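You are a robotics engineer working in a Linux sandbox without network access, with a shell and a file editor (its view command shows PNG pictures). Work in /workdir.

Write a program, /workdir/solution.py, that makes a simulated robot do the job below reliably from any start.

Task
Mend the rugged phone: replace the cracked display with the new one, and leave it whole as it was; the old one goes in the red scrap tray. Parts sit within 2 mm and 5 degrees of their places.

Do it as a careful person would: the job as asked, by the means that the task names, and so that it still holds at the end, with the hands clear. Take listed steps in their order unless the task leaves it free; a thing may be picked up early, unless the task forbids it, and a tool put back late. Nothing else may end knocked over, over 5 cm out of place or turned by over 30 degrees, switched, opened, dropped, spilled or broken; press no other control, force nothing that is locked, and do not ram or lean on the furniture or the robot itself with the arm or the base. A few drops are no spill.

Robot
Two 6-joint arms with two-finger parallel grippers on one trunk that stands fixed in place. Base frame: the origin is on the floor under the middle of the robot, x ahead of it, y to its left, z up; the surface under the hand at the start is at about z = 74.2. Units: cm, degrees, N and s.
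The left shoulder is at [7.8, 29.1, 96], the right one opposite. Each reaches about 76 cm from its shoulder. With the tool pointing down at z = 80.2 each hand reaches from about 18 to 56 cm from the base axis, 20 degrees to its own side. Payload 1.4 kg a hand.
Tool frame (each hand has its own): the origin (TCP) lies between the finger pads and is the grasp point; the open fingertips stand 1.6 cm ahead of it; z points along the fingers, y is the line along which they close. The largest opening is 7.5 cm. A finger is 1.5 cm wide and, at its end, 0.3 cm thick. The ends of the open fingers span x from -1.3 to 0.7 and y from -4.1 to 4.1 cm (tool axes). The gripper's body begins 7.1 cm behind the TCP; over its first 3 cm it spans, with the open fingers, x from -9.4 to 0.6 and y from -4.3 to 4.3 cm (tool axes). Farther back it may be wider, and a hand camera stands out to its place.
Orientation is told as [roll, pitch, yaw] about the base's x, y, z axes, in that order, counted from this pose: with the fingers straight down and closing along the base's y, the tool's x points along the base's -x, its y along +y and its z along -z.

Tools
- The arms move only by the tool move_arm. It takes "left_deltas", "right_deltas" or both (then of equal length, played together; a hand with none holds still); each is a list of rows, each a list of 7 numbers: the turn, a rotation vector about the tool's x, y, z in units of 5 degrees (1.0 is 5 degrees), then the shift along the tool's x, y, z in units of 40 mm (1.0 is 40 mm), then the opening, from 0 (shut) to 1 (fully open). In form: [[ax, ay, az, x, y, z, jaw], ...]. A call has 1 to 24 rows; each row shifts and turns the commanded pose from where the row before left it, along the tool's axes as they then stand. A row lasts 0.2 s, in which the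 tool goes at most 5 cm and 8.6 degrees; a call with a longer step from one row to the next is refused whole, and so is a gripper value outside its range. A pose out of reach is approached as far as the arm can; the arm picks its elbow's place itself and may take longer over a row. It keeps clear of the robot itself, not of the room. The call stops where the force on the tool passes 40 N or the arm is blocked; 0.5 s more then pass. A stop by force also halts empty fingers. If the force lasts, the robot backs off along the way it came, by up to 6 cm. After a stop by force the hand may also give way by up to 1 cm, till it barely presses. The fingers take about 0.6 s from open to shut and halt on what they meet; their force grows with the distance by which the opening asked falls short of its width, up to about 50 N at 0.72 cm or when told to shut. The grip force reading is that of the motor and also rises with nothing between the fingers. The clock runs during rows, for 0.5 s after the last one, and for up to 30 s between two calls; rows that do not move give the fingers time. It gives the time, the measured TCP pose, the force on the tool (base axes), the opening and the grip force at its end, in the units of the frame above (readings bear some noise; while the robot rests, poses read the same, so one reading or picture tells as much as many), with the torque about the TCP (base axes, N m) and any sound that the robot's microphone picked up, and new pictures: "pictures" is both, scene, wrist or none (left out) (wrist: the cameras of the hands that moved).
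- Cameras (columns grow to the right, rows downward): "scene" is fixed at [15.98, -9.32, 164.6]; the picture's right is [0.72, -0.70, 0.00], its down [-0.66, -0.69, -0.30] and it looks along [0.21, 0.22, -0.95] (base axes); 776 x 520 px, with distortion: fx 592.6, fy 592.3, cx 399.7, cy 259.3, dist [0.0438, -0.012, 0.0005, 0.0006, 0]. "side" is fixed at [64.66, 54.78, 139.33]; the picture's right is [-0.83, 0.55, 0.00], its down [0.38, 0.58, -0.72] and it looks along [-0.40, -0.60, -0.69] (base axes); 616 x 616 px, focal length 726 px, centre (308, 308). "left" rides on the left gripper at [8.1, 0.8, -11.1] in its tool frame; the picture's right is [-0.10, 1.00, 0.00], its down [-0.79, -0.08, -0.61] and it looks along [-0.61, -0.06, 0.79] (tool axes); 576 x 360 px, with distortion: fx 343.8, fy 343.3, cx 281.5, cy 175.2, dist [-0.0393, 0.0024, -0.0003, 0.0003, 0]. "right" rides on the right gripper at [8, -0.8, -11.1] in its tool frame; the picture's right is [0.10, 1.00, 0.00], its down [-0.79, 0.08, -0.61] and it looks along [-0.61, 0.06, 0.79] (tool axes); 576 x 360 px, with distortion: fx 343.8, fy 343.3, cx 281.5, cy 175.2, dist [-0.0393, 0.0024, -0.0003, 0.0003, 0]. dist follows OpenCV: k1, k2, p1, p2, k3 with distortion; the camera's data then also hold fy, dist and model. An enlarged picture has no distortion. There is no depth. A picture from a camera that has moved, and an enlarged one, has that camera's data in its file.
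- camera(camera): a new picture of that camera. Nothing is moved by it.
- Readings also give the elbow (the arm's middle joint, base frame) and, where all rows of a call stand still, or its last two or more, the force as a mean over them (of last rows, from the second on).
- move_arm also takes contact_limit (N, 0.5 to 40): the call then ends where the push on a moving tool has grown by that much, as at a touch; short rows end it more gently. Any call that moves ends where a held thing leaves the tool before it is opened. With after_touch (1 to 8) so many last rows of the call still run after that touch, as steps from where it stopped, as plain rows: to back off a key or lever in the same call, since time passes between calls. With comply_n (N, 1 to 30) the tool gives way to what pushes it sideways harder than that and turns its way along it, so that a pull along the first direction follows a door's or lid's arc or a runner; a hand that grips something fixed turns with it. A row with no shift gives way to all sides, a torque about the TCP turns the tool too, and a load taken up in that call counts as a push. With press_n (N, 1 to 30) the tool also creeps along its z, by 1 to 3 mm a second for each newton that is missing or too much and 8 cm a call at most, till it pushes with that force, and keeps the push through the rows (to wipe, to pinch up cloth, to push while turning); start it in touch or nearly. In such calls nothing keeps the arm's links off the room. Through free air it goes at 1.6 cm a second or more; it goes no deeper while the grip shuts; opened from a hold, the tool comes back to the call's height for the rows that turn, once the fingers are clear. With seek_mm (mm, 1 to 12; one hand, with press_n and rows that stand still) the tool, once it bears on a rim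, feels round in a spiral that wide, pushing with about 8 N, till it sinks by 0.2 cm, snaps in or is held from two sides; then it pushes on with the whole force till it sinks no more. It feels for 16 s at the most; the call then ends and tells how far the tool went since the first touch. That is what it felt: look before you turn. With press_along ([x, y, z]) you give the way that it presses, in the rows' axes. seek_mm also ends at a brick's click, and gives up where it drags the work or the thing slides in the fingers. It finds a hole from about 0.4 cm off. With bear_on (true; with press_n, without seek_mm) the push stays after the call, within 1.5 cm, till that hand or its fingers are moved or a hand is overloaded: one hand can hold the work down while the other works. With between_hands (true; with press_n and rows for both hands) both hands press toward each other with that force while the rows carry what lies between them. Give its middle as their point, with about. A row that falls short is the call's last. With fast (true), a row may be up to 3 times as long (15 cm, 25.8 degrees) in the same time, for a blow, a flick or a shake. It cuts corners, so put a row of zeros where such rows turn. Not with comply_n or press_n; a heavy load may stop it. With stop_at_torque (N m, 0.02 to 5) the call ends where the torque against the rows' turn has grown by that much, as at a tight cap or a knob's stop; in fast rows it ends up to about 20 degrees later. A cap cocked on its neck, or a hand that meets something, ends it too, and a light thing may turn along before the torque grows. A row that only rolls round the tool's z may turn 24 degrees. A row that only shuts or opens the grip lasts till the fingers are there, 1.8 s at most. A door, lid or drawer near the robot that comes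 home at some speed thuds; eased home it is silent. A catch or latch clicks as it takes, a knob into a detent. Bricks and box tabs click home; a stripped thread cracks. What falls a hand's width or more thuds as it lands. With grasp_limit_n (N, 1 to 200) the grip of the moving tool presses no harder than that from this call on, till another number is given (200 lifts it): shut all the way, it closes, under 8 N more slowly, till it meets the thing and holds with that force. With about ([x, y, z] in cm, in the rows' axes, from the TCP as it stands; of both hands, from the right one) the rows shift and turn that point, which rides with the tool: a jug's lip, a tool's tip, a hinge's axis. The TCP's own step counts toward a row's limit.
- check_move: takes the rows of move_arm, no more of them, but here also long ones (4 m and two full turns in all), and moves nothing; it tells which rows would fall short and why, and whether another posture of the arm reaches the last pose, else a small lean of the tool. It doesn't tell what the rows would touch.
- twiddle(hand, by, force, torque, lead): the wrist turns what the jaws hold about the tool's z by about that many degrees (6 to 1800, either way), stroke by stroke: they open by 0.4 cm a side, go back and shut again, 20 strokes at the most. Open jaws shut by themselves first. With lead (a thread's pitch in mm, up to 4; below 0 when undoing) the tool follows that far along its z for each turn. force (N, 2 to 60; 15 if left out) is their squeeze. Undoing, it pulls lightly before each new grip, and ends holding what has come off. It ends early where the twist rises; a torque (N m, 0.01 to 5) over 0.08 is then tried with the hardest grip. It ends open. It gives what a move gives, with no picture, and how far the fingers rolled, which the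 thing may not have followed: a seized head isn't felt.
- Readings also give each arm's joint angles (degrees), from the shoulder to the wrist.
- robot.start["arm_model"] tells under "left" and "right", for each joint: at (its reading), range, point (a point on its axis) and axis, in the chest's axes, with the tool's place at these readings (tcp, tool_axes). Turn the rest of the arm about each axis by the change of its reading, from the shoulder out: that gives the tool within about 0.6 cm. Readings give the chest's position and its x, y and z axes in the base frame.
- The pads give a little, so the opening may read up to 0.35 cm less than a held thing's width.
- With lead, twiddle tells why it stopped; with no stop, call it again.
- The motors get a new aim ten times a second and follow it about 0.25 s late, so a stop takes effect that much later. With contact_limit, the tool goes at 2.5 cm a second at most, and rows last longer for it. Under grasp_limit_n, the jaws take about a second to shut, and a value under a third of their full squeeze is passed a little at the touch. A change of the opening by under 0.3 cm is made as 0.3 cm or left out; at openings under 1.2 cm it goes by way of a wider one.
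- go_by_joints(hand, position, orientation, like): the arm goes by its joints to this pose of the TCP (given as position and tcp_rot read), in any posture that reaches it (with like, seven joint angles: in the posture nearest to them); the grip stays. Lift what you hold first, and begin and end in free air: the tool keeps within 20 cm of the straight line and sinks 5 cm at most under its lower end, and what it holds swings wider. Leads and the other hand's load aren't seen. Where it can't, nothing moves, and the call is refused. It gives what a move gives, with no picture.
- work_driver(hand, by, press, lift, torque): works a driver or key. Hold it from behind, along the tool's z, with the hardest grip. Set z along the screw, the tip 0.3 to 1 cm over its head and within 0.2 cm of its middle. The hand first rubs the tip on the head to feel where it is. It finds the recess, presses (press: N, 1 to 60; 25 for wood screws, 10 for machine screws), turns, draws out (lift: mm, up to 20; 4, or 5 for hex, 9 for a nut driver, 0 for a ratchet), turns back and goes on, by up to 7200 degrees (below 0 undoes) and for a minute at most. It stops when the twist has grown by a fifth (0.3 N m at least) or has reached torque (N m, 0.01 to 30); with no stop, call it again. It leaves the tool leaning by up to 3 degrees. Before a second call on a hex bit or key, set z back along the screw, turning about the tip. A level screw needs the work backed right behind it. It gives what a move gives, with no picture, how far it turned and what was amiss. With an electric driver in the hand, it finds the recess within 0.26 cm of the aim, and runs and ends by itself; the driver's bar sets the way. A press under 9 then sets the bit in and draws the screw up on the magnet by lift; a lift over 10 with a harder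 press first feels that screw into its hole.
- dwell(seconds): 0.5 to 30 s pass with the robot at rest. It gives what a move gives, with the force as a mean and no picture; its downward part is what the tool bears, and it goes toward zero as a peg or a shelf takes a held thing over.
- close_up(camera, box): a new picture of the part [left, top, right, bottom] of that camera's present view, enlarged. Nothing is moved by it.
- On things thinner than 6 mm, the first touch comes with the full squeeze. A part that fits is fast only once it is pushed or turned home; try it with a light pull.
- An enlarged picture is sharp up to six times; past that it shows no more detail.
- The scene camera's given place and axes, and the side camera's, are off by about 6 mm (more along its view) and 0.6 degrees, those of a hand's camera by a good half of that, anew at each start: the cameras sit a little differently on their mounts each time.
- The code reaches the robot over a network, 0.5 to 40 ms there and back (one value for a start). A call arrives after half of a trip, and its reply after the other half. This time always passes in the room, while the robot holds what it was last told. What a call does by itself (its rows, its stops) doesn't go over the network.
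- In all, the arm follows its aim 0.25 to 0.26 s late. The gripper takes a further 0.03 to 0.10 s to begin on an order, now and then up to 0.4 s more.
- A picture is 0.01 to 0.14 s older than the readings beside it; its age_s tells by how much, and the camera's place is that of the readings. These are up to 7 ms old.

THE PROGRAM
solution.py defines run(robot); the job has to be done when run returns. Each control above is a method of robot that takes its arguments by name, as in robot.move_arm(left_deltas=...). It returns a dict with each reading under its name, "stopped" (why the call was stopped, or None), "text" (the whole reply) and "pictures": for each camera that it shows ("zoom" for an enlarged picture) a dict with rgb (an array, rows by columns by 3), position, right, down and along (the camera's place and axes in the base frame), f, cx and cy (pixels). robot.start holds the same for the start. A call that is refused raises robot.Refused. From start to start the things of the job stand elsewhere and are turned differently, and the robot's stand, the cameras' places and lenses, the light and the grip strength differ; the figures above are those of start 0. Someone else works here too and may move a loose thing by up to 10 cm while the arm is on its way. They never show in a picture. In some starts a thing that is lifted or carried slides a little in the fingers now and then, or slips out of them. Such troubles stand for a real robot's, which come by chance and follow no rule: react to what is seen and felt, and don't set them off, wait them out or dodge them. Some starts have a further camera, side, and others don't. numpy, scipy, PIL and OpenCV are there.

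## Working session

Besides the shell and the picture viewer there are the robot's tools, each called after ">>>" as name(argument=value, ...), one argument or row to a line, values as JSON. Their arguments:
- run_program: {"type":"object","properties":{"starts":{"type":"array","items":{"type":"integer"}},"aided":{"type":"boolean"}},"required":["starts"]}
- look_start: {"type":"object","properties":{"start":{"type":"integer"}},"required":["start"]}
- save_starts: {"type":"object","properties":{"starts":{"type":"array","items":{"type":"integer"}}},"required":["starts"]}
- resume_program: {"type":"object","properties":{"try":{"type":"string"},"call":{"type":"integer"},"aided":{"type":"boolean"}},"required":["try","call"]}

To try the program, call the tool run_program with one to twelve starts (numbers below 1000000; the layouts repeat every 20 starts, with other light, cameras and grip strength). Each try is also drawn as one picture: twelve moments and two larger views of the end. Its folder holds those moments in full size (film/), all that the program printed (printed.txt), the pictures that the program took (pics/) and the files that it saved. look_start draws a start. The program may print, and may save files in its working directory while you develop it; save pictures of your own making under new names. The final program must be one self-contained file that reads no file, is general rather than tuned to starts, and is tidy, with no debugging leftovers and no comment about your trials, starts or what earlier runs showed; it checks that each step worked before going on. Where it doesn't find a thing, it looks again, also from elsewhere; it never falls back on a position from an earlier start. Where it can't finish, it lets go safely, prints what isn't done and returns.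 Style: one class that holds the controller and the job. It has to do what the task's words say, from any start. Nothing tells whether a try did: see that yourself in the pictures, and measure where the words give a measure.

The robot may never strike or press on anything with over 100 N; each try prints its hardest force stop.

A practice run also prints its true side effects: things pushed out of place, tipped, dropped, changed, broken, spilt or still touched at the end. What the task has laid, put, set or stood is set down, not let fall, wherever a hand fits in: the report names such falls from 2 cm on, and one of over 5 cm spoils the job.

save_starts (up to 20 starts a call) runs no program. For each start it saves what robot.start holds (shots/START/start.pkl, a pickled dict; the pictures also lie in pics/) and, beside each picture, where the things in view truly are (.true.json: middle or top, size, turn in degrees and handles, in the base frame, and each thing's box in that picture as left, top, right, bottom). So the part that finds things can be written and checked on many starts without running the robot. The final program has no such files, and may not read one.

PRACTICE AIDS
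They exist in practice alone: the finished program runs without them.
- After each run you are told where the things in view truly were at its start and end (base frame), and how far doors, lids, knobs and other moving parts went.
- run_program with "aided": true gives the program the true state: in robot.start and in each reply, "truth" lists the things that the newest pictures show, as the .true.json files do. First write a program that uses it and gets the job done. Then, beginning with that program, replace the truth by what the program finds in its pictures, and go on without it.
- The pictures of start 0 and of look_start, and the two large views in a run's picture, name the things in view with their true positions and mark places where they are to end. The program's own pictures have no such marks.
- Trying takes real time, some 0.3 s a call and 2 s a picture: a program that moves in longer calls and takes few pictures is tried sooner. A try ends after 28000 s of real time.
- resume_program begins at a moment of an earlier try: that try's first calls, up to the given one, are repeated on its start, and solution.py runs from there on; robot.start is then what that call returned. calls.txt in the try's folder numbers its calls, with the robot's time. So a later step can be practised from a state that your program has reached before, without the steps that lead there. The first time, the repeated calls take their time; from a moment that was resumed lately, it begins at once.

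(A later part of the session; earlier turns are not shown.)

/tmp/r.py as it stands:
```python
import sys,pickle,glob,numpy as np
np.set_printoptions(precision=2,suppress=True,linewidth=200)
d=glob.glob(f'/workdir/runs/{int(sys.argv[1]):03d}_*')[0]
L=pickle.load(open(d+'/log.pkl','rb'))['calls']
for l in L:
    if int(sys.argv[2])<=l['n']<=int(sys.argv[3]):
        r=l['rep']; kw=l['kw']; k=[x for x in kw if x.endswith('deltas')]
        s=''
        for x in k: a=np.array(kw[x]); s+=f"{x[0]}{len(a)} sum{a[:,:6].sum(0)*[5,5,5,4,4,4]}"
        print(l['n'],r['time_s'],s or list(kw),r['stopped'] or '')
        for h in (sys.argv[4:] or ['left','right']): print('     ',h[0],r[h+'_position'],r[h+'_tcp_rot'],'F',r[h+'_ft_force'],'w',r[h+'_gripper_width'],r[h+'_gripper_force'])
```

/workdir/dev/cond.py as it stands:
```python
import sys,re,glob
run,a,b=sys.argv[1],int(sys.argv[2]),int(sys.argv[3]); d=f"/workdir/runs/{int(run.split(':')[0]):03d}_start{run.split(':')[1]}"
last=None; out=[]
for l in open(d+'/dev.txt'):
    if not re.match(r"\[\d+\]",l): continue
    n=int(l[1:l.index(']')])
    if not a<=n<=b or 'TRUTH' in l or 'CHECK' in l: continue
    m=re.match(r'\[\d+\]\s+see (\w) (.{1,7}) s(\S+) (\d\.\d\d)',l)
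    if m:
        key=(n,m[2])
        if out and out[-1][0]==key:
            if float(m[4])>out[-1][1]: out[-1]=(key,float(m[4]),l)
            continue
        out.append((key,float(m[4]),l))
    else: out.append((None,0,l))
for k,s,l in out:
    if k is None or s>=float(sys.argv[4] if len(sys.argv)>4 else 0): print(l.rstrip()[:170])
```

>>> run_program(
  starts=[180,181,182,183,184,185,186,187,188,190,209,218],
)

```text
start 180: the program ran to its end; ended at 677 s after 578 calls; force stops 0; side effects: none; picture: runs/078_start180/film.png
truly, at the start (base frame, cm): rugged phone body middle [38.0, 9.5, 76.3], turned -90.0 degrees; new display middle [38.9, 24.8, 75.5], turned -80.0 degrees; phone bezel middle [38.0, 9.5, 77.0], turned -90.0 degrees; orange bumper middle [44.6, 9.5, 77.1], turned -90.0 degrees; grey bumper middle [31.4, 9.5, 77.1], turned -90.0 degrees; cracked display middle [38.0, 9.5, 76.8], turned -90.0 degrees; scrap top [38.0, -13.0, 74.6], turned -90.0 degrees; red scrap tray middle [38.0, -13.0, 75.4], turned -90.0 degrees; screen rest middle [38.9, 24.8, 74.7], turned -83.0 degrees; leaflet middle [64.9, 5.1, 87.5], turned -99.0 degrees; purple cloth middle [36.8, -38.2, 75.5], its own corners [[40.0, -31.5, 74.2], [33.7, -36.9, 74.1], [31.2, -48.6, 74.1], [47.6, -37.1, 74.1]], 25% lying open
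truly, at the end (base frame, cm): rugged phone body middle [38.0, 9.5, 76.3], turned -90.0 degrees; new display middle [38.0, 9.5, 76.8], turned -90.0 degrees; display bracket middle [44.0, 9.6, 76.9], turned -90.0 degrees; phone bezel middle [38.0, 9.5, 77.0], turned -90.0 degrees; orange bumper middle [44.7, 9.5, 77.1], turned -89.0 degrees; grey bumper middle [31.4, 9.5, 77.1], turned -90.0 degrees; cracked display middle [37.4, -13.2, 74.8], turned -90.0 degrees; scrap top [38.0, -13.0, 74.6], turned -90.0 degrees; purple cloth middle [36.8, -38.2, 75.5], its own corners [[40.0, -31.5, 74.2], [33.7, -36.9, 74.1], [31.2, -48.6, 74.1], [47.6, -37.1, 74.1]], 25% lying open; screen rest middle [38.9, 24.8, 74.7], turned -83.0 degrees; red scrap tray middle [38.0, -13.0, 75.4], turned -90.0 degrees
0 ok ; 6 ok ; 10 right ok ; 16 left ok ; 23 ok ; 33 grey bumper ok ; 89 orange bumper ok ; 139 bezel ok ; 196 near bracket ok ; 222 far bracket ok ; 255 cracked display ok ; 292 new display ok ; 329 far bracket ok ; 371 near bracket ok ; Trouble: the bezel was not where it had been.
408 bezel ok 1; 504 orange bumper ok ; 540 grey bumper ok ; 573 ok ; The phone is mended.
calls 578 t 676.9

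start 181: the program ran to its end; ended at 640 s after 584 calls; force stops 0; side effects: none; picture: runs/078_start181/film.png
truly, at the start (base frame, cm): rugged phone body middle [43.0, -0.5, 76.3], turned -90.0 degrees; new display middle [34.1, 13.3, 75.5], turned -62.0 degrees; phone bezel middle [43.0, -0.5, 77.0], turned -90.0 degrees; orange bumper middle [49.6, -0.5, 77.1], turned -90.0 degrees; grey bumper middle [36.4, -0.5, 77.1], turned -90.0 degrees; cracked display middle [43.0, -0.5, 76.8], turned -90.0 degrees; scrap top [43.0, -23.0, 74.6], turned -90.0 degrees; red scrap tray middle [43.0, -23.0, 75.4], turned -90.0 degrees; screen rest middle [34.1, 13.3, 74.7], turned -65.0 degrees; purple cloth middle [41.8, -48.2, 75.5], its own corners [[45.0, -41.5, 74.2], [38.7, -46.9, 74.1], [36.2, -58.6, 74.1], [52.6, -47.1, 74.1]], 25% lying open; leaflet middle [71.5, 6.6, 87.5], turned -84.0 degrees
truly, at the end (base frame, cm): rugged phone body middle [43.0, -0.5, 76.3], turned -90.0 degrees; new display middle [43.0, -0.5, 76.8], turned -90.0 degrees; display bracket middle [49.0, -0.4, 76.9], turned -90.0 degrees; phone bezel middle [43.0, -0.5, 77.0], turned -90.0 degrees; orange bumper middle [49.7, -0.5, 77.1], turned -89.0 degrees; grey bumper middle [36.4, -0.5, 77.1], turned -90.0 degrees; cracked display middle [43.2, -23.0, 74.8], turned -91.0 degrees; scrap top [43.0, -23.0, 74.6], turned -90.0 degrees; purple cloth middle [41.8, -48.2, 75.5], its own corners [[45.0, -41.5, 74.2], [38.7, -46.9, 74.1], [36.2, -58.6, 74.1], [52.6, -47.1, 74.1]], 25% lying open; red scrap tray middle [43.0, -23.0, 75.4], turned -90.0 degrees; screen rest middle [34.1, 13.3, 74.7], turned -65.0 degrees
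0 ok ; 6 ok ; 10 right ok ; 16 left ok ; 23 ok ; 29 grey bumper ok ; 82 orange bumper ok ; 150 bezel ok ; 206 near bracket ok ; 237 far bracket ok ; 266 cracked display ok ; 304 new display ok ; 345 far bracket ok ; 383 near bracket ok ; 417 bezel ok ; 471 orange bumper ok ; 538 grey bumper ok ; 579 ok ; The phone is mended.
calls 584 t 639.6

start 182: the program ran to its end; ended at 648 s after 585 calls; force stops 0; side effects: none; picture: runs/078_start182/film.png
truly, at the start (base frame, cm): rugged phone body middle [43.0, -0.5, 76.3], turned -90.0 degrees; new display middle [41.8, 19.1, 75.5], turned -70.0 degrees; phone bezel middle [43.0, -0.5, 77.0], turned -90.0 degrees; orange bumper middle [49.6, -0.5, 77.1], turned -90.0 degrees; grey bumper middle [36.4, -0.5, 77.1], turned -90.0 degrees; cracked display middle [43.0, -0.5, 76.8], turned -90.0 degrees; scrap top [43.0, -23.0, 74.6], turned -90.0 degrees; red scrap tray middle [43.0, -23.0, 75.4], turned -90.0 degrees; screen rest middle [41.8, 19.1, 74.7], turned -73.0 degrees; purple cloth middle [41.8, -48.2, 75.5], its own corners [[45.0, -41.5, 74.2], [38.7, -46.9, 74.1], [36.2, -58.6, 74.1], [52.6, -47.1, 74.1]], 25% lying open
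truly, at the end (base frame, cm): rugged phone body middle [43.0, -0.5, 76.3], turned -90.0 degrees; new display middle [43.0, -0.5, 76.8], turned -90.0 degrees; display bracket middle [49.0, -0.5, 76.9], turned -90.0 degrees; display bracket middle [36.9, -0.5, 76.9], turned -90.0 degrees; phone bezel middle [43.0, -0.5, 77.0], turned -89.0 degrees; orange bumper middle [49.6, -0.5, 77.1], turned -89.0 degrees; grey bumper middle [36.3, -0.5, 77.1], turned -89.0 degrees; cracked display middle [43.4, -23.0, 74.8], turned -90.0 degrees; scrap top [43.0, -23.0, 74.6], turned -90.0 degrees; purple cloth middle [41.8, -48.2, 75.5], its own corners [[45.0, -41.5, 74.2], [38.7, -46.9, 74.1], [36.2, -58.6, 74.1], [52.6, -47.1, 74.1]], 25% lying open; red scrap tray middle [43.0, -23.0, 75.4], turned -90.0 degrees; screen rest middle [41.8, 19.1, 74.7], turned -73.0 degrees
0 ok ; 6 ok ; 10 right ok ; 16 left ok ; 23 ok ; 29 grey bumper ok ; 80 orange bumper ok ; 137 bezel ok ; 191 near bracket ok ; 219 far bracket ok ; 249 cracked display ok ; 288 new display ok ; 340 far bracket ok ; 381 near bracket ok ; 419 bezel ok ; 473 orange bumper ok ; 526 grey bumper ok ; 580 ok ; The phone is mended.
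calls 585 t 647.6

start 183: the program ran to its end; ended at 1033 s after 960 calls; force stops 0; side effects: none; picture: runs/078_start183/film.png
truly, at the start (base frame, cm): rugged phone body middle [38.0, 9.5, 76.3], turned -90.0 degrees; new display middle [29.5, 27.3, 75.5], turned -50.0 degrees; phone bezel middle [38.0, 9.5, 77.0], turned -90.0 degrees; orange bumper middle [44.6, 9.5, 77.1], turned -90.0 degrees; grey bumper middle [31.4, 9.5, 77.1], turned -90.0 degrees; cracked display middle [38.0, 9.5, 76.8], turned -90.0 degrees; scrap top [38.0, -13.0, 74.6], turned -90.0 degrees; screen rest middle [29.5, 27.3, 74.7], turned -53.0 degrees; red scrap tray middle [38.0, -13.0, 75.4], turned -90.0 degrees; leaflet middle [60.0, 18.1, 87.5], turned -88.0 degrees; purple cloth middle [36.8, -38.2, 75.5], its own corners [[40.0, -31.5, 74.2], [33.7, -36.9, 74.1], [31.2, -48.6, 74.1], [47.6, -37.1, 74.1]], 25% lying open
truly, at the end (base frame, cm): rugged phone body middle [38.0, 9.5, 76.3], turned -90.0 degrees; new display middle [38.0, 9.5, 76.8], turned -90.0 degrees; phone bezel middle [38.0, 9.5, 77.0], turned -90.0 degrees; orange bumper middle [44.7, 9.5, 77.1], turned -89.0 degrees; grey bumper middle [31.4, 9.5, 77.1], turned -90.0 degrees; cracked display middle [37.4, -13.3, 74.8], turned -90.0 degrees; scrap top [38.0, -13.0, 74.6], turned -90.0 degrees; purple cloth middle [36.8, -38.2, 75.5], its own corners [[40.0, -31.5, 74.2], [33.7, -36.9, 74.1], [31.2, -48.6, 74.1], [47.6, -37.1, 74.1]], 25% lying open; screen rest middle [29.7, 27.3, 74.7], turned -57.0 degrees; red scrap tray middle [38.0, -13.0, 75.4], turned -90.0 degrees; leaflet middle [60.0, 18.1, 87.5], turned -88.0 degrees
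0 ok ; 6 ok ; 10 right ok ; 16 left ok ; 23 ok ; 33 grey bumper ok ; 87 orange bumper ok ; 147 bezel ok ; 206 near bracket ok ; 231 far bracket ok ; 261 cracked display ok ; Trouble: stopped in row 7 (left hand): the held thing left the tool; the commanded pose is now the measured one.
Trouble: the fingers did not get hold of the new display.
309 new display ok 2; 536 far bracket ok ; 595 near bracket ok ; Trouble: the bezel did not snap in.
631 bezel ok 1; Trouble: the orange bumper was not where it had been.
770 orange bumper ok 1; Trouble: the grey bumper does not show clearly in the hand.
Trouble: the grey bumper does not show clearly in the hand.
857 grey bumper ok 2; 955 ok ; The phone is mended.
calls 960 t 1032.9

start 184: the program ran to its end; ended at 778 s after 657 calls; force stops 0; side effects: none; picture: runs/078_start184/film.png
truly, at the start (base frame, cm): rugged phone body middle [38.0, 9.5, 76.3], turned -90.0 degrees; new display middle [48.0, 22.3, 75.5], turned -112.0 degrees; phone bezel middle [38.0, 9.5, 77.0], turned -90.0 degrees; orange bumper middle [44.6, 9.5, 77.1], turned -90.0 degrees; grey bumper middle [31.3, 9.5, 77.1], turned -90.0 degrees; cracked display middle [38.0, 9.5, 76.8], turned -90.0 degrees; scrap top [38.0, -13.0, 74.6], turned -90.0 degrees; red scrap tray middle [38.0, -13.0, 75.4], turned -90.0 degrees; screen rest middle [48.0, 22.3, 74.7], turned -115.0 degrees; purple cloth middle [36.8, -38.2, 75.5], its own corners [[40.0, -31.5, 74.2], [33.8, -36.9, 74.1], [31.2, -48.6, 74.1], [47.6, -37.1, 74.1]], 25% lying open; leaflet middle [67.4, 7.6, 87.5], turned -87.0 degrees
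truly, at the end (base frame, cm): rugged phone body middle [38.0, 9.5, 76.3], turned -90.0 degrees; new display middle [38.0, 9.5, 76.8], turned -90.0 degrees; display bracket middle [44.0, 9.5, 76.9], turned -90.0 degrees; phone bezel middle [38.0, 9.5, 77.0], turned -90.0 degrees; orange bumper middle [44.7, 9.5, 77.1], turned -90.0 degrees; grey bumper middle [31.4, 9.5, 77.1], turned -90.0 degrees; cracked display middle [37.8, -13.2, 74.8], turned -90.0 degrees; scrap top [38.0, -13.0, 74.6], turned -90.0 degrees; purple cloth middle [36.8, -38.2, 75.5], its own corners [[40.0, -31.5, 74.2], [33.8, -36.9, 74.1], [31.2, -48.6, 74.1], [47.6, -37.1, 74.1]], 25% lying open; red scrap tray middle [38.0, -13.0, 75.4], turned -90.0 degrees; screen rest middle [48.1, 22.3, 74.7], turned -115.0 degrees
0 ok ; 6 ok ; 10 right ok ; 16 left ok ; 23 ok ; 33 grey bumper ok ; Trouble: stopped in row 8 (right hand): the arm was blocked (hand on something outside); the commanded pose is now the measured one.
84 orange bumper ok 1; 182 bezel ok ; 243 near bracket ok ; 267 far bracket ok ; 291 cracked display ok ; 325 new display ok ; 362 far bracket ok ; 441 near bracket ok ; 487 bezel ok ; 570 orange bumper ok ; 611 grey bumper ok ; 652 ok ; The phone is mended.
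calls 657 t 778.4

start 185: the program ran to its end; ended at 672 s after 587 calls; force stops 0; side effects: none; picture: runs/078_start185/film.png
truly, at the start (base frame, cm): rugged phone body middle [38.0, 9.5, 76.3], turned -90.0 degrees; new display middle [41.6, 26.4, 75.5], turned -97.0 degrees; phone bezel middle [38.0, 9.5, 77.0], turned -90.0 degrees; orange bumper middle [44.6, 9.5, 77.1], turned -90.0 degrees; grey bumper middle [31.4, 9.5, 77.1], turned -90.0 degrees; cracked display middle [38.0, 9.5, 76.8], turned -90.0 degrees; scrap top [38.0, -13.0, 74.6], turned -90.0 degrees; red scrap tray middle [38.0, -13.0, 75.4], turned -90.0 degrees; screen rest middle [41.6, 26.4, 74.7], turned -100.0 degrees; leaflet middle [61.2, 7.4, 87.5], turned -85.0 degrees; purple cloth middle [36.8, -38.2, 75.5], its own corners [[40.0, -31.5, 74.2], [33.7, -36.9, 74.1], [31.2, -48.6, 74.1], [47.6, -37.1, 74.1]], 25% lying open
truly, at the end (base frame, cm): rugged phone body middle [38.0, 9.5, 76.3], turned -90.0 degrees; new display middle [38.1, 9.5, 76.8], turned -90.0 degrees; display bracket middle [44.0, 9.6, 76.9], turned -91.0 degrees; display bracket middle [32.0, 9.6, 76.9], turned -91.0 degrees; phone bezel middle [38.0, 9.5, 77.0], turned -90.0 degrees; orange bumper middle [44.7, 9.5, 77.1], turned -90.0 degrees; grey bumper middle [31.4, 9.5, 77.1], turned -91.0 degrees; cracked display middle [38.0, -13.1, 74.8], turned -90.0 degrees; scrap top [38.0, -13.0, 74.6], turned -90.0 degrees; purple cloth middle [36.8, -38.2, 75.5], its own corners [[40.0, -31.5, 74.2], [33.7, -36.9, 74.1], [31.2, -48.6, 74.1], [47.6, -37.1, 74.1]], 25% lying open; screen rest middle [41.6, 26.4, 74.7], turned -100.0 degrees; red scrap tray middle [38.0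, -13.0, 75.4], turned -90.0 degrees
0 ok ; 6 ok ; 10 right ok ; 16 left ok ; 23 ok ; 33 grey bumper ok ; 88 orange bumper ok ; 155 bezel ok ; 208 near bracket ok ; 235 far bracket ok ; 260 cracked display ok ; 295 new display ok ; Trouble: the far bracket was not where it had been.
332 far bracket ok 1; 431 near bracket ok ; 462 bezel ok ; 508 orange bumper ok ; 546 grey bumper ok ; 582 ok ; The phone is mended.
calls 587 t 671.9

start 186: the program ran to its end; ended at 712 s after 637 calls; force stops 0; side effects: none; picture: runs/078_start186/film.png
truly, at the start (base frame, cm): rugged phone body middle [38.0, 9.5, 76.3], turned -90.0 degrees; new display middle [26.9, 19.8, 75.5], turned -70.0 degrees; phone bezel middle [38.0, 9.5, 77.0], turned -90.0 degrees; orange bumper middle [44.6, 9.5, 77.1], turned -90.0 degrees; grey bumper middle [31.4, 9.5, 77.1], turned -90.0 degrees; cracked display middle [38.0, 9.5, 76.8], turned -90.0 degrees; scrap top [38.0, -13.0, 74.6], turned -90.0 degrees; screen rest middle [26.9, 19.8, 74.7], turned -73.0 degrees; red scrap tray middle [38.0, -13.0, 75.4], turned -90.0 degrees; leaflet middle [63.8, 4.9, 87.5], turned -89.0 degrees; purple cloth middle [36.8, -38.2, 75.5], its own corners [[40.0, -31.5, 74.2], [33.7, -36.9, 74.1], [31.2, -48.6, 74.1], [47.6, -37.1, 74.1]], 25% lying open
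truly, at the end (base frame, cm): rugged phone body middle [38.0, 9.5, 76.3], turned -90.0 degrees; new display middle [37.9, 9.5, 76.8], turned -90.0 degrees; display bracket middle [31.9, 9.5, 76.9], turned -90.0 degrees; phone bezel middle [38.0, 9.5, 77.0], turned -90.0 degrees; orange bumper middle [44.6, 9.5, 77.1], turned -90.0 degrees; grey bumper middle [31.3, 9.5, 77.1], turned -91.0 degrees; cracked display middle [38.1, -13.1, 74.8], turned -90.0 degrees; scrap top [38.0, -13.0, 74.6], turned -90.0 degrees; purple cloth middle [36.8, -38.2, 75.5], its own corners [[40.0, -31.5, 74.2], [33.7, -36.9, 74.1], [31.2, -48.6, 74.1], [47.6, -37.1, 74.1]], 25% lying open; screen rest middle [26.9, 19.8, 74.7], turned -73.0 degrees; red scrap tray middle [38.0, -13.0, 75.4], turned -90.0 degrees
0 ok ; 6 ok ; 10 right ok ; 16 left ok ; 23 ok ; 33 grey bumper ok ; 87 orange bumper ok ; 133 bezel ok ; 190 near bracket ok ; 216 far bracket ok ; 240 cracked display ok ; 275 new display ok ; 327 far bracket ok ; Trouble: the near bracket was not where it had been.
366 near bracket ok 1; 499 bezel ok ; 542 orange bumper ok ; 582 grey bumper ok ; 632 ok ; The phone is mended.
calls 637 t 711.6

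start 187: the program ran to its end; ended at 610 s after 542 calls; force stops 0; side effects: none; picture: runs/078_start187/film.png
truly, at the start (base frame, cm): rugged phone body middle [48.0, 4.5, 76.3], turned -90.0 degrees; new display middle [45.5, 20.0, 75.5], turned -59.0 degrees; phone bezel middle [48.0, 4.5, 77.0], turned -90.0 degrees; orange bumper middle [54.6, 4.5, 77.1], turned -90.0 degrees; grey bumper middle [41.4, 4.5, 77.1], turned -90.0 degrees; cracked display middle [48.0, 4.5, 76.8], turned -90.0 degrees; scrap top [48.0, -18.0, 74.6], turned -90.0 degrees; screen rest middle [45.5, 20.0, 74.7], turned -62.0 degrees; red scrap tray middle [48.0, -18.0, 75.4], turned -90.0 degrees; purple cloth middle [46.8, -43.2, 75.5], its own corners [[50.0, -36.5, 74.2], [43.7, -41.9, 74.1], [41.2, -53.6, 74.1], [57.6, -42.1, 74.1]], 25% lying open
truly, at the end (base frame, cm): rugged phone body middle [48.0, 4.5, 76.3], turned -90.0 degrees; new display middle [48.1, 4.5, 76.8], turned -90.0 degrees; display bracket middle [54.1, 4.5, 76.9], turned -90.0 degrees; phone bezel middle [48.0, 4.5, 77.0], turned -90.0 degrees; orange bumper middle [54.7, 4.5, 77.1], turned -89.0 degrees; grey bumper middle [41.4, 4.5, 77.1], turned -90.0 degrees; cracked display middle [47.6, -18.1, 74.8], turned -91.0 degrees; scrap top [48.0, -18.0, 74.6], turned -90.0 degrees; purple cloth middle [46.8, -43.2, 75.5], its own corners [[50.0, -36.5, 74.2], [43.7, -41.9, 74.1], [41.2, -53.6, 74.1], [57.6, -42.1, 74.1]], 25% lying open; red scrap tray middle [48.0, -18.0, 75.4], turned -90.0 degrees; screen rest middle [45.5, 20.0, 74.7], turned -62.0 degrees
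0 ok ; 6 ok ; 10 right ok ; 16 left ok ; 23 ok ; 29 grey bumper ok ; 81 orange bumper ok ; 138 bezel ok ; 191 near bracket ok ; 220 far bracket ok ; 246 cracked display ok ; 288 new display ok ; 335 far bracket ok ; 370 near bracket ok ; 407 bezel ok ; 460 orange bumper ok ; 498 grey bumper ok ; 537 ok ; The phone is mended.
calls 542 t 610.3

start 188: the program ran to its end; ended at 648 s after 551 calls; force stops 0; side effects: none; picture: runs/078_start188/film.png
truly, at the start (base frame, cm): rugged phone body middle [38.0, 14.5, 76.3], turned -90.0 degrees; new display middle [39.9, 35.6, 75.5], turned -52.0 degrees; phone bezel middle [38.0, 14.5, 77.0], turned -90.0 degrees; orange bumper middle [44.6, 14.5, 77.1], turned -90.0 degrees; grey bumper middle [31.4, 14.5, 77.1], turned -90.0 degrees; cracked display middle [38.0, 14.5, 76.8], turned -90.0 degrees; scrap top [38.0, -8.0, 74.6], turned -90.0 degrees; red scrap tray middle [38.0, -8.0, 75.4], turned -90.0 degrees; screen rest middle [39.9, 35.6, 74.7], turned -55.0 degrees; leaflet middle [63.0, 27.1, 87.5], turned -97.0 degrees; purple cloth middle [36.8, -33.2, 75.5], its own corners [[40.0, -26.5, 74.2], [33.7, -31.9, 74.1], [31.2, -43.6, 74.1], [47.6, -32.1, 74.1]], 25% lying open
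truly, at the end (base frame, cm): rugged phone body middle [38.0, 14.5, 76.3], turned -90.0 degrees; new display middle [38.0, 14.6, 76.8], turned -90.0 degrees; display bracket middle [43.9, 14.6, 76.9], turned -90.0 degrees; phone bezel middle [38.0, 14.5, 77.0], turned -90.0 degrees; orange bumper middle [44.6, 14.5, 77.1], turned -90.0 degrees; grey bumper middle [31.3, 14.5, 77.1], turned -90.0 degrees; cracked display middle [39.2, -8.1, 74.8], turned -90.0 degrees; scrap top [38.0, -8.0, 74.6], turned -90.0 degrees; purple cloth middle [36.8, -33.2, 75.5], its own corners [[40.0, -26.5, 74.2], [33.7, -31.9, 74.1], [31.2, -43.6, 74.1], [47.6, -32.1, 74.1]], 25% lying open; screen rest middle [39.9, 35.6, 74.7], turned -55.0 degrees; red scrap tray middle [38.0, -8.0, 75.4], turned -90.0 degrees; leaflet middle [63.0, 27.1, 87.5], turned -97.0 degrees
0 ok ; 6 ok ; 10 right ok ; 18 left ok ; 25 ok ; 35 grey bumper ok ; 89 orange bumper ok ; 139 bezel ok ; 197 near bracket ok ; 224 far bracket ok ; 250 cracked display ok ; 277 new display ok ; 321 far bracket ok ; 374 near bracket ok ; 420 bezel ok ; 468 orange bumper ok ; 507 grey bumper ok ; 546 ok ; The phone is mended.
calls 551 t 648.2

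start 190: the program ran to its end; ended at 880 s after 766 calls; force stops 0; side effects: none; picture: runs/078_start190/film.png
truly, at the start (base frame, cm): rugged phone body middle [43.0, 4.5, 76.3], turned -90.0 degrees; new display middle [46.6, 19.2, 75.5], turned -111.0 degrees; phone bezel middle [43.0, 4.5, 77.0], turned -90.0 degrees; orange bumper middle [49.6, 4.5, 77.1], turned -90.0 degrees; grey bumper middle [36.4, 4.5, 77.1], turned -90.0 degrees; cracked display middle [43.0, 4.5, 76.8], turned -90.0 degrees; scrap top [43.0, -18.0, 74.6], turned -90.0 degrees; red scrap tray middle [43.0, -18.0, 75.4], turned -90.0 degrees; screen rest middle [46.6, 19.2, 74.7], turned -114.0 degrees; purple cloth middle [41.8, -43.2, 75.5], its own corners [[45.0, -36.5, 74.2], [38.7, -41.9, 74.1], [36.2, -53.6, 74.1], [52.6, -42.1, 74.1]], 25% lying open; leaflet middle [71.8, -4.6, 87.5], turned -73.0 degrees
truly, at the end (base frame, cm): rugged phone body middle [43.0, 4.5, 76.3], turned -90.0 degrees; new display middle [43.0, 4.5, 76.8], turned -90.0 degrees; display bracket middle [49.0, 4.6, 76.9], turned -91.0 degrees; phone bezel middle [43.0, 4.5, 76.9], turned -90.0 degrees; orange bumper middle [49.7, 4.5, 77.1], turned -90.0 degrees; grey bumper middle [36.4, 4.5, 77.1], turned -91.0 degrees; cracked display middle [43.1, -18.1, 74.8], turned -90.0 degrees; scrap top [43.0, -18.0, 74.6], turned -90.0 degrees; purple cloth middle [41.8, -43.2, 75.5], its own corners [[45.0, -36.5, 74.2], [38.7, -41.9, 74.1], [36.2, -53.6, 74.1], [52.6, -42.1, 74.1]], 25% lying open; red scrap tray middle [43.0, -18.0, 75.4], turned -90.0 degrees; screen rest middle [46.6, 19.2, 74.7], turned -114.0 degrees
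0 ok ; 6 ok ; 10 right ok ; 16 left ok ; 23 ok ; 29 grey bumper ok ; Trouble: stopped in row 8 (right hand): the arm was blocked (hand on something outside); the commanded pose is now the measured one.
87 orange bumper ok 1; 190 bezel ok ; 242 near bracket ok ; 268 far bracket ok ; 301 cracked display ok ; 336 new display ok ; Trouble: stopped in row 4 (left hand): the held thing left the tool; the commanded pose is now the measured one.
Trouble: stopped in row 5 (left hand): the held thing left the tool; the commanded pose is now the measured one.
382 far bracket ok 2; 603 near bracket ok ; 644 bezel ok ; 689 orange bumper ok ; 722 grey bumper ok ; 761 ok ; The phone is mended.
calls 766 t 880.4

start 209: the program ran to its end; ended at 942 s after 892 calls; force stops 0; side effects: none; picture: runs/078_start209/film.png
truly, at the start (base frame, cm): rugged phone body middle [38.0, 14.5, 76.3], turned -90.0 degrees; new display middle [35.7, 26.8, 75.5], turned -117.0 degrees; phone bezel middle [38.0, 14.5, 77.0], turned -90.0 degrees; orange bumper middle [44.6, 14.5, 77.1], turned -90.0 degrees; grey bumper middle [31.4, 14.5, 77.1], turned -90.0 degrees; cracked display middle [38.0, 14.5, 76.8], turned -90.0 degrees; scrap top [38.0, -8.0, 74.6], turned -90.0 degrees; screen rest middle [35.7, 26.8, 74.7], turned -120.0 degrees; red scrap tray middle [38.0, -8.0, 75.4], turned -90.0 degrees; leaflet middle [59.9, 18.2, 87.5], turned -87.0 degrees; purple cloth middle [36.8, -33.2, 75.5], its own corners [[40.0, -26.5, 74.2], [33.7, -31.9, 74.1], [31.2, -43.6, 74.1], [47.6, -32.1, 74.1]], 25% lying open
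truly, at the end (base frame, cm): rugged phone body middle [38.0, 14.5, 76.3], turned -90.0 degrees; new display middle [37.9, 14.5, 76.8], turned -90.0 degrees; display bracket middle [43.9, 14.5, 76.9], turned -90.0 degrees; phone bezel middle [38.0, 14.5, 77.0], turned -90.0 degrees; orange bumper middle [44.6, 14.5, 77.2], turned -88.0 degrees; grey bumper middle [31.3, 14.5, 77.1], turned -90.0 degrees; cracked display middle [38.5, -8.3, 74.8], turned -87.0 degrees; scrap top [38.0, -8.0, 74.6], turned -90.0 degrees; purple cloth middle [36.8, -33.2, 75.5], its own corners [[40.0, -26.5, 74.2], [33.7, -31.9, 74.1], [31.2, -43.6, 74.1], [47.6, -32.1, 74.1]], 25% lying open; screen rest middle [35.8, 26.9, 74.7], turned -121.0 degrees; red scrap tray middle [38.0, -8.0, 75.4], turned -90.0 degrees; leaflet middle [59.9, 18.2, 87.5], turned -87.0 degrees
0 ok ; 6 ok ; 10 right ok ; 16 left ok ; 24 ok ; 34 grey bumper ok ; 91 orange bumper ok ; 141 bezel ok ; 203 near bracket ok ; 229 far bracket ok ; Trouble: stopped in row 4 (left hand): the held thing left the tool; the commanded pose is now the measured one.
258 cracked display ok 1; 295 new display ok ; Trouble: the fingers did not get hold of the far bracket.
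Trouble: the far bracket was not where it had been.
Trouble: stopped in row 5 (left hand): the held thing left the tool; the commanded pose is now the measured one.
386 far bracket ok 3; 683 near bracket ok ; 740 bezel ok ; 794 orange bumper ok ; 841 grey bumper ok ; 887 ok ; The phone is mended.
calls 892 t 941.7

start 218: the program ran to its end; ended at 638 s after 562 calls; force stops 0; side effects: none; picture: runs/078_start218/film.png
truly, at the start (base frame, cm): rugged phone body middle [38.0, 4.5, 76.3], turned -90.0 degrees; new display middle [27.8, 15.9, 75.5], turned -53.0 degrees; phone bezel middle [38.0, 4.5, 77.0], turned -90.0 degrees; orange bumper middle [44.6, 4.5, 77.1], turned -90.0 degrees; grey bumper middle [31.4, 4.5, 77.1], turned -90.0 degrees; cracked display middle [38.0, 4.5, 76.8], turned -90.0 degrees; scrap top [38.0, -18.0, 74.6], turned -90.0 degrees; screen rest middle [27.8, 15.9, 74.7], turned -56.0 degrees; red scrap tray middle [38.0, -18.0, 75.4], turned -90.0 degrees; leaflet middle [59.9, 3.2, 87.5], turned -88.0 degrees; purple cloth middle [36.8, -43.2, 75.5], its own corners [[40.0, -36.5, 74.2], [33.7, -41.9, 74.1], [31.2, -53.6, 74.1], [47.6, -42.1, 74.1]], 25% lying open
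truly, at the end (base frame, cm): rugged phone body middle [38.0, 4.5, 76.3], turned -90.0 degrees; new display middle [38.0, 4.5, 76.8], turned -90.0 degrees; display bracket middle [43.9, 4.5, 76.9], turned -90.0 degrees; phone bezel middle [38.0, 4.5, 77.0], turned -90.0 degrees; orange bumper middle [44.6, 4.5, 77.1], turned -89.0 degrees; grey bumper middle [31.3, 4.5, 77.1], turned -90.0 degrees; cracked display middle [38.5, -18.0, 74.8], turned -90.0 degrees; scrap top [38.0, -18.0, 74.6], turned -90.0 degrees; purple cloth middle [36.8, -43.2, 75.5], its own corners [[40.0, -36.5, 74.2], [33.7, -41.9, 74.1], [31.2, -53.6, 74.1], [47.6, -42.1, 74.1]], 25% lying open; red scrap tray middle [38.0, -18.0, 75.4], turned -90.0 degrees; screen rest middle [27.9, 15.8, 74.7], turned -57.0 degrees
0 ok ; 6 ok ; 10 right ok ; 16 left ok ; 24 ok ; 34 grey bumper ok ; 93 orange bumper ok ; 142 bezel ok ; 211 near bracket ok ; 238 far bracket ok ; 270 cracked display ok ; 304 new display ok ; 342 far bracket ok ; 394 near bracket ok ; 430 bezel ok ; 477 orange bumper ok ; 516 grey bumper ok ; 557 ok ; The phone is mended.
calls 562 t 638.4
```

```bash
cd /workdir; grep -n "blocked" -B14 -A6 runs/078_start184/dev.txt | cut -c1-220 | head -60; echo; grep -n "blocked" runs/07[2-8]_*/printed.txt | cut -c1-150
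```

```text
34-[84]    see l grey bu s1.3 0.92 grey [ 0.12  0.06  0.07  0.02 -0.01 -0.56]
35-[84]    see l grey bu s2 0.62 grey [ 1.06  0.05 -0.23  0.22 -1.11  0.23]
36-[84]   lay grey bumper [44.4  32.8  74.2  -0.17] -> [44.26 32.89 74.27 -0.48]
37-[84] =====  orange bumper t=131
38-[89]   plan_pull orange bumper at 0.0 lean 1 hold 3.4 strength 8.7 q [ 42.  48. 123. -50.  61. -95.] apart 2.4
39-[92]    see r fixture s6 0.95 slack[-0.17  0.99  0.66 -0.94 -1.19  5.28]
40-[94]    see r fixture s1.2 0.88 slack[-0.35 -0.19  0.08 -0.5  -0.39 -0.17]
41-[101]    see l fixture s2 0.98 slack[0.03 0.2  0.09 0.04 0.07 0.26]
42-[101]    see l orange  s0 1.00
43-[103]    see l fixture s0.6 0.98 slack[-0.07  0.11  0.04 -0.11  0.04 -0.21]
44-[103]    see l orange  s0 1.00
45-[113]    see l fixture s0 0.97 slack[ 0.01 -0.04  0.01  0.01  0.08 -0.06]
46-[113]    see l orange  s0 1.00
47-[117]   grasp orange bumper w=6.54 lean 1 held [ 0.09 -0.   -0.01 -0.41  0.04 -0.  ]
48:[124] STOPPED stopped in row 8 (right hand): the arm was blocked (hand on something outside); the commanded pose is now the measured one
49:[126] TROUBLE in command stopped in row 8 (right hand): the arm was blocked (hand on something outside); the commanded pose is now the measured one
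50-[139]   plan_pull orange bumper at 0.0 lean 1 hold 3.4 strength 8.8 q [  42.   47.  122.  -43.   63. -100.] apart 2.5
51-[141]    see r fixture s6 0.97 slack[-0.19  0.9   0.64 -1.01 -1.35  5.26]
52-[143]    see r fixture s1.2 0.92 slack[-0.37 -0.16  0.08 -0.41 -0.58 -0.11]
53-[150]    see l fixture s2 0.98 slack[-0.01 -0.01 -0.03 -0.16  0.04  0.22]
54-[150]    see l orange  s0 1.00
55-[152]    see l fixture s0.6 0.98 slack[-0.05  0.05  0.04  0.1  -0.07 -0.12]

runs/072_start147/printed.txt:1:0 ok ; 6 ok ; 10 right ok ; 16 left ok ; 23 ok ; 29 grey bumper ok ; 91 orange bumper ok ; 143 bezel ok ; 199 near bra
runs/078_start184/printed.txt:1:0 ok ; 6 ok ; 10 right ok ; 16 left ok ; 23 ok ; 33 grey bumper ok ; Trouble: stopped in row 8 (right hand): the arm w
runs/078_start190/printed.txt:1:0 ok ; 6 ok ; 10 right ok ; 16 left ok ; 23 ok ; 29 grey bumper ok ; Trouble: stopped in row 8 (right hand): the arm w
```

```bash
cd /workdir; python3 dev/cond.py 78:183 590 790 2 | cut -c1-200 | head -120; cat dev/r.py; cat dev/dv.py
```

```text
[590]   sits far bracket True [-0.08  0.05  0.09  0.23  0.51 -0.24] [0]
[594]   sits far bracket True [-0.06  0.04  0.03  0.01 -0.03 -0.2 ] []
[595] =====  near bracket t=688
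[609]   grasp near bracket w=4.3 lean 0 held [-0.02  0.    0.02 -0.11  0.32 -0.  ]
[611]   measure_hold near bracket [-0.32  0.    1.8 ]
[618]   align near bracket (0, 0.43) -> [-0.02  0.4 ]
[619]   lower near bracket [-0.12  0.44  0.18 -0.23 -0.28 -0.12]
[620]   feel near bracket [-0.21  0.4   0.33 -0.38 -0.18 -0.05] hold [-0.29  0.01  1.7 ]
[624]   align near bracket [0.04 0.  ] -> [0.12 0.06]
[625]   lower near bracket [-0.05  0.17 -0.03  0.47  0.06  0.19]
[626]   sits near bracket True [-0.02  0.08  0.03  0.36  0.1   0.34] [0]
[630]   sits near bracket True [-0.05  0.04  0.03 -0.   -0.    0.09] []
[631] =====  bezel t=721
[646]   grasp bezel w=5.92 lean -0 held [ 0.01 -0.    0.    0.12  0.08  0.  ]
[648]   measure_hold bezel [-3.97 -0.01  1.72]
[657]   align bezel [0. 0.] -> [-0.03  0.05]
[658]   lower bezel [-0.06  0.07  0.01  0.04 -0.06  0.38]
[659]   sits bezel True [ 0.01  0.01  0.1  -0.09 -0.55  0.45] [0]
[663]   sits bezel True [-0.02  0.    0.11 -0.14  0.38  0.3 ] []
[664]   grip w=5.04
[680]   press bezel False [-0.02  0.    0.11 -0.14  0.38  0.3 ]
[681] TROUBLE in mount the bezel did not snap in
[701]   grasp bezel w=5.92 lean 0 held [-0.05 -0.    0.02 -0.2  -0.39 -0.  ]
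[713]   lay bezel [33.6   0.4  74.2   0.36] -> [33.33  0.7  74.41  0.76]
[718]   sits far bracket True [-0.05 -0.02  0.11 -0.03 -0.05  0.69] []
[723]   sits near bracket True [-0.05  0.04  0.04 -0.01 -0.    0.37] []
[740]   grasp bezel w=5.92 lean -1 held [-0.03 -0.    0.05 -0.2  -0.   -0.  ]
[742]   measure_hold bezel [-3.97 -0.05  1.62]
[749]   align bezel [0. 0.] -> [0.03 0.1 ]
[750]   lower bezel [-0.06  0.12  0.25  0.36 -0.36  0.37]
[751]   sits bezel True [0.03 0.02 0.33 0.18 0.44 0.49] [0]
[755]   sits bezel True [-0.02  0.01  0.12 -0.09  0.35  0.12] []
[756]   grip w=5.02
[767] HEARD snap
[768]   press bezel True [-0.02  0.01  0.12 -0.09  0.35  0.12]
[770]   sits bezel True [ 0.  0.  0. -0. -0.  0.] []
[770] =====  orange bumper t=852
[775]   lose orange bumper [41.22 35.77 74.2   0.39]
[775] TROUBLE in expect the orange bumper was not where it had been
[786]   inspect orange bumper 1.00 [40.35 43.22 74.06  9.52]
[786]   seek orange bumper [40.35 43.22 74.06  9.52] tilt [-1.8   1.34]
import sys,pickle,glob,numpy as np
np.set_printoptions(precision=2,suppress=True,linewidth=200)
a=sys.argv[1].split(':'); d=glob.glob(f'/workdir/runs/{int(a[0]):03d}_start'+(a[1] if a[1:] else '*'))[0]
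L=pickle.load(open(d+'/log.pkl','rb'))['calls']
for l in L:
    if int(sys.argv[2])<=l['n']<=int(sys.argv[3]):
        r=l['rep']; kw=l['kw']; k=[x for x in kw if x.endswith('deltas')]
        s=''
        for x in k: a=np.array(kw[x]); s+=f"{x[0]}{len(a)} sum{a[:,:6].sum(0)*[5,5,5,4,4,4]}"
        print(l['n'],r['time_s'],s or list(kw),r['stopped'] or '')
        for h in (sys.argv[4:] or ['left','right']): print('     ',h[0],r[h+'_position'],r[h+'_tcp_rot'],'F',r[h+'_ft_force'],'w',r[h+'_gripper_width'],r[h+'_gripper_force'])
import sys,glob; sys.path.insert(0,'/workdir/dev')
exec(open('/workdir/dev/p1.py').read()); exec(open('/workdir/dev/p2.py').read())
import pickle
from mont import mont
np.set_printoptions(precision=2,suppress=True,linewidth=170)
def drawfit(view,scene,names,z=1):
    S=visible_edges(view,scene,names); M,q=find_edges(view,S,3)
    im=cv2.resize((255*(view['rgb'][:,:,::-1]/255)**.7).astype(np.uint8),None,fx=z,fy=z,interpolation=cv2.INTER_CUBIC)
    for i,u in enumerate(S['uv']):
        good=q[i]>.4 and abs((M[i]-u)@S['normal'][i])<1.3
        cv2.circle(im,tuple(np.round(((u+.5)*z-.5)*16).astype(int)),16,(0,255,0) if good else (255,0,255) if q[i]>.4 else (0,0,255),-1,cv2.LINE_AA,4)
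    return im
def rundir(n): return glob.glob(f"/workdir/runs/{int(n):03d}_*")[0] if str(n).isdigit() else f"/workdir/runs/{int(n.split(':')[0]):03d}_start{n.split(':')[1]}"
def tracks(n): return pickle.load(open(rundir(n)+'/log.pkl','rb'))['tracks']
def loadview(n,t):
    k,cam,p=t['pic']; return make_view(dict(p,rgb=cv2.imread(f'{rundir(n)}/v{k:04d}.png')[:,:,::-1].copy()))
def dress(t,key='after'):
    sc={k:dict(on=v['on'],pose=v['pose'].copy()) for k,v in t[key].items()}
    for k,v in sc.items():
        if k in THINGS: v['shape']=THINGS[k]['looks'][t['looks'][k][0]] if t.get('looks',{}).get(k) else THINGS[k]['looks'][:2][-1 if v['on']=='body' else 0]
        elif k in('left','right'): v['shape']=hand_shape(k,t['w'][k],.15 if v['on']=='camera' else .6)
    for k,v in sc.items():
        if k in PARTS and (v['on']==t['pic'][1] or k in t.get('astray',())) and k not in t['names']: v['shape']=[dict(s,material=FINGER) for s in v['shape']]
    return sc
def show(n,calls,z=1,cols=3):
    T=tracks(n); ims=[]
    for c in calls:
        ts=[t for t in T if t['pic'][0]==c]
        if not ts: ims.append(f'{rundir(n)}/v{c:04d}.png'); continue
        names=list(dict.fromkeys(sum([list(t['names']) for t in ts],[])))
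        last=ts[-1] if not ts[-1].get('astray') else max([t for t in ts if t['names']==ts[-1]['names']],key=lambda t:t['r'])
        im=drawfit(loadview(n,last),dress(last),names,z); cv2.putText(im,str(c),(3,12),0,.45,(0,255,255),1); ims.append(im)
    mont(ims,cols,W=576*z,H=360*z)
if __name__=='__main__':
    show(sys.argv[1],[int(c) for c in sys.argv[4:]],int(sys.argv[2]),int(sys.argv[3]))
def oldview(run,name):
    l=[l for l in pickle.load(open(run+'/log.pkl','rb')) if l['tag']==name][0]
    v=make_view(dict(l['pic'],rgb=cv2.imread(f'{run}/{name}.png')[:,:,::-1].copy())); h=l['cam']
    P=pose(l['last'][h+'_position'],turn(*l['last'][h+'_tcp_rot'])@DOWN)
    return v,P,l['cal'],l['last'][h+'_gripper_width']

def redo(n,calls,z=2,cols=2,k=0):
    T=tracks(n); ims=[]
    for c in calls:
        t=[t for t in T if t['pic'][0]==c][k]; v=loadview(n,t); sc=dress(t,'before'); r=track(v,sc,t['names'],t['spreads'],t['search'])
        print(c,round(r,2),*[(a,gap(inv(PARTS[a]['seat'])@sc[a]['pose'],np.eye(4))) for a in t['spreads'] if a in PARTS and sc[a]['on']=='body'])
        im=drawfit(v,sc,t['names'],z); cv2.putText(im,str(c),(3,12),0,.45,(0,255,255),1); ims.append(im)
    mont(ims,cols,W=576*z,H=360*z)
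def mender(run,call):
    class R:
        start=pickle.load(open('/workdir/shots/0/start.pkl','rb'))
        def check_move(s,**k): return dict(text='ok')
    m=Mender(R()); m.__dict__.update(pickle.load(open(rundir(run)+f'/state{call:04d}.pkl','rb')))
    for k,t in m.things.items(): t['shape']=THINGS[k]['looks'][:2][-1 if t['on']=='body' else 0]
    return m
def freemap(m):
    pts=np.dstack([GRID,np.full(GRID.shape[:2],BENCH)]); g=m.ground(pts,0)>BENCH
    im=np.zeros(m.free.shape+(3,),np.uint8); im[m.free]=(90,160,90); im[g,2]=255
    im=cv2.resize(im[::-1,::-1],None,fx=1.5,fy=1.5,interpolation=0)
    for x in range(20,68,10): cv2.putText(im,str(x),(0,int((68-x)*7.5)),0,.4,(255,255,255),1)
    for y in range(-40,56,10): cv2.putText(im,str(y),(int((56-y)*7.5),415),0,.4,(255,255,255),1)
    return im
```

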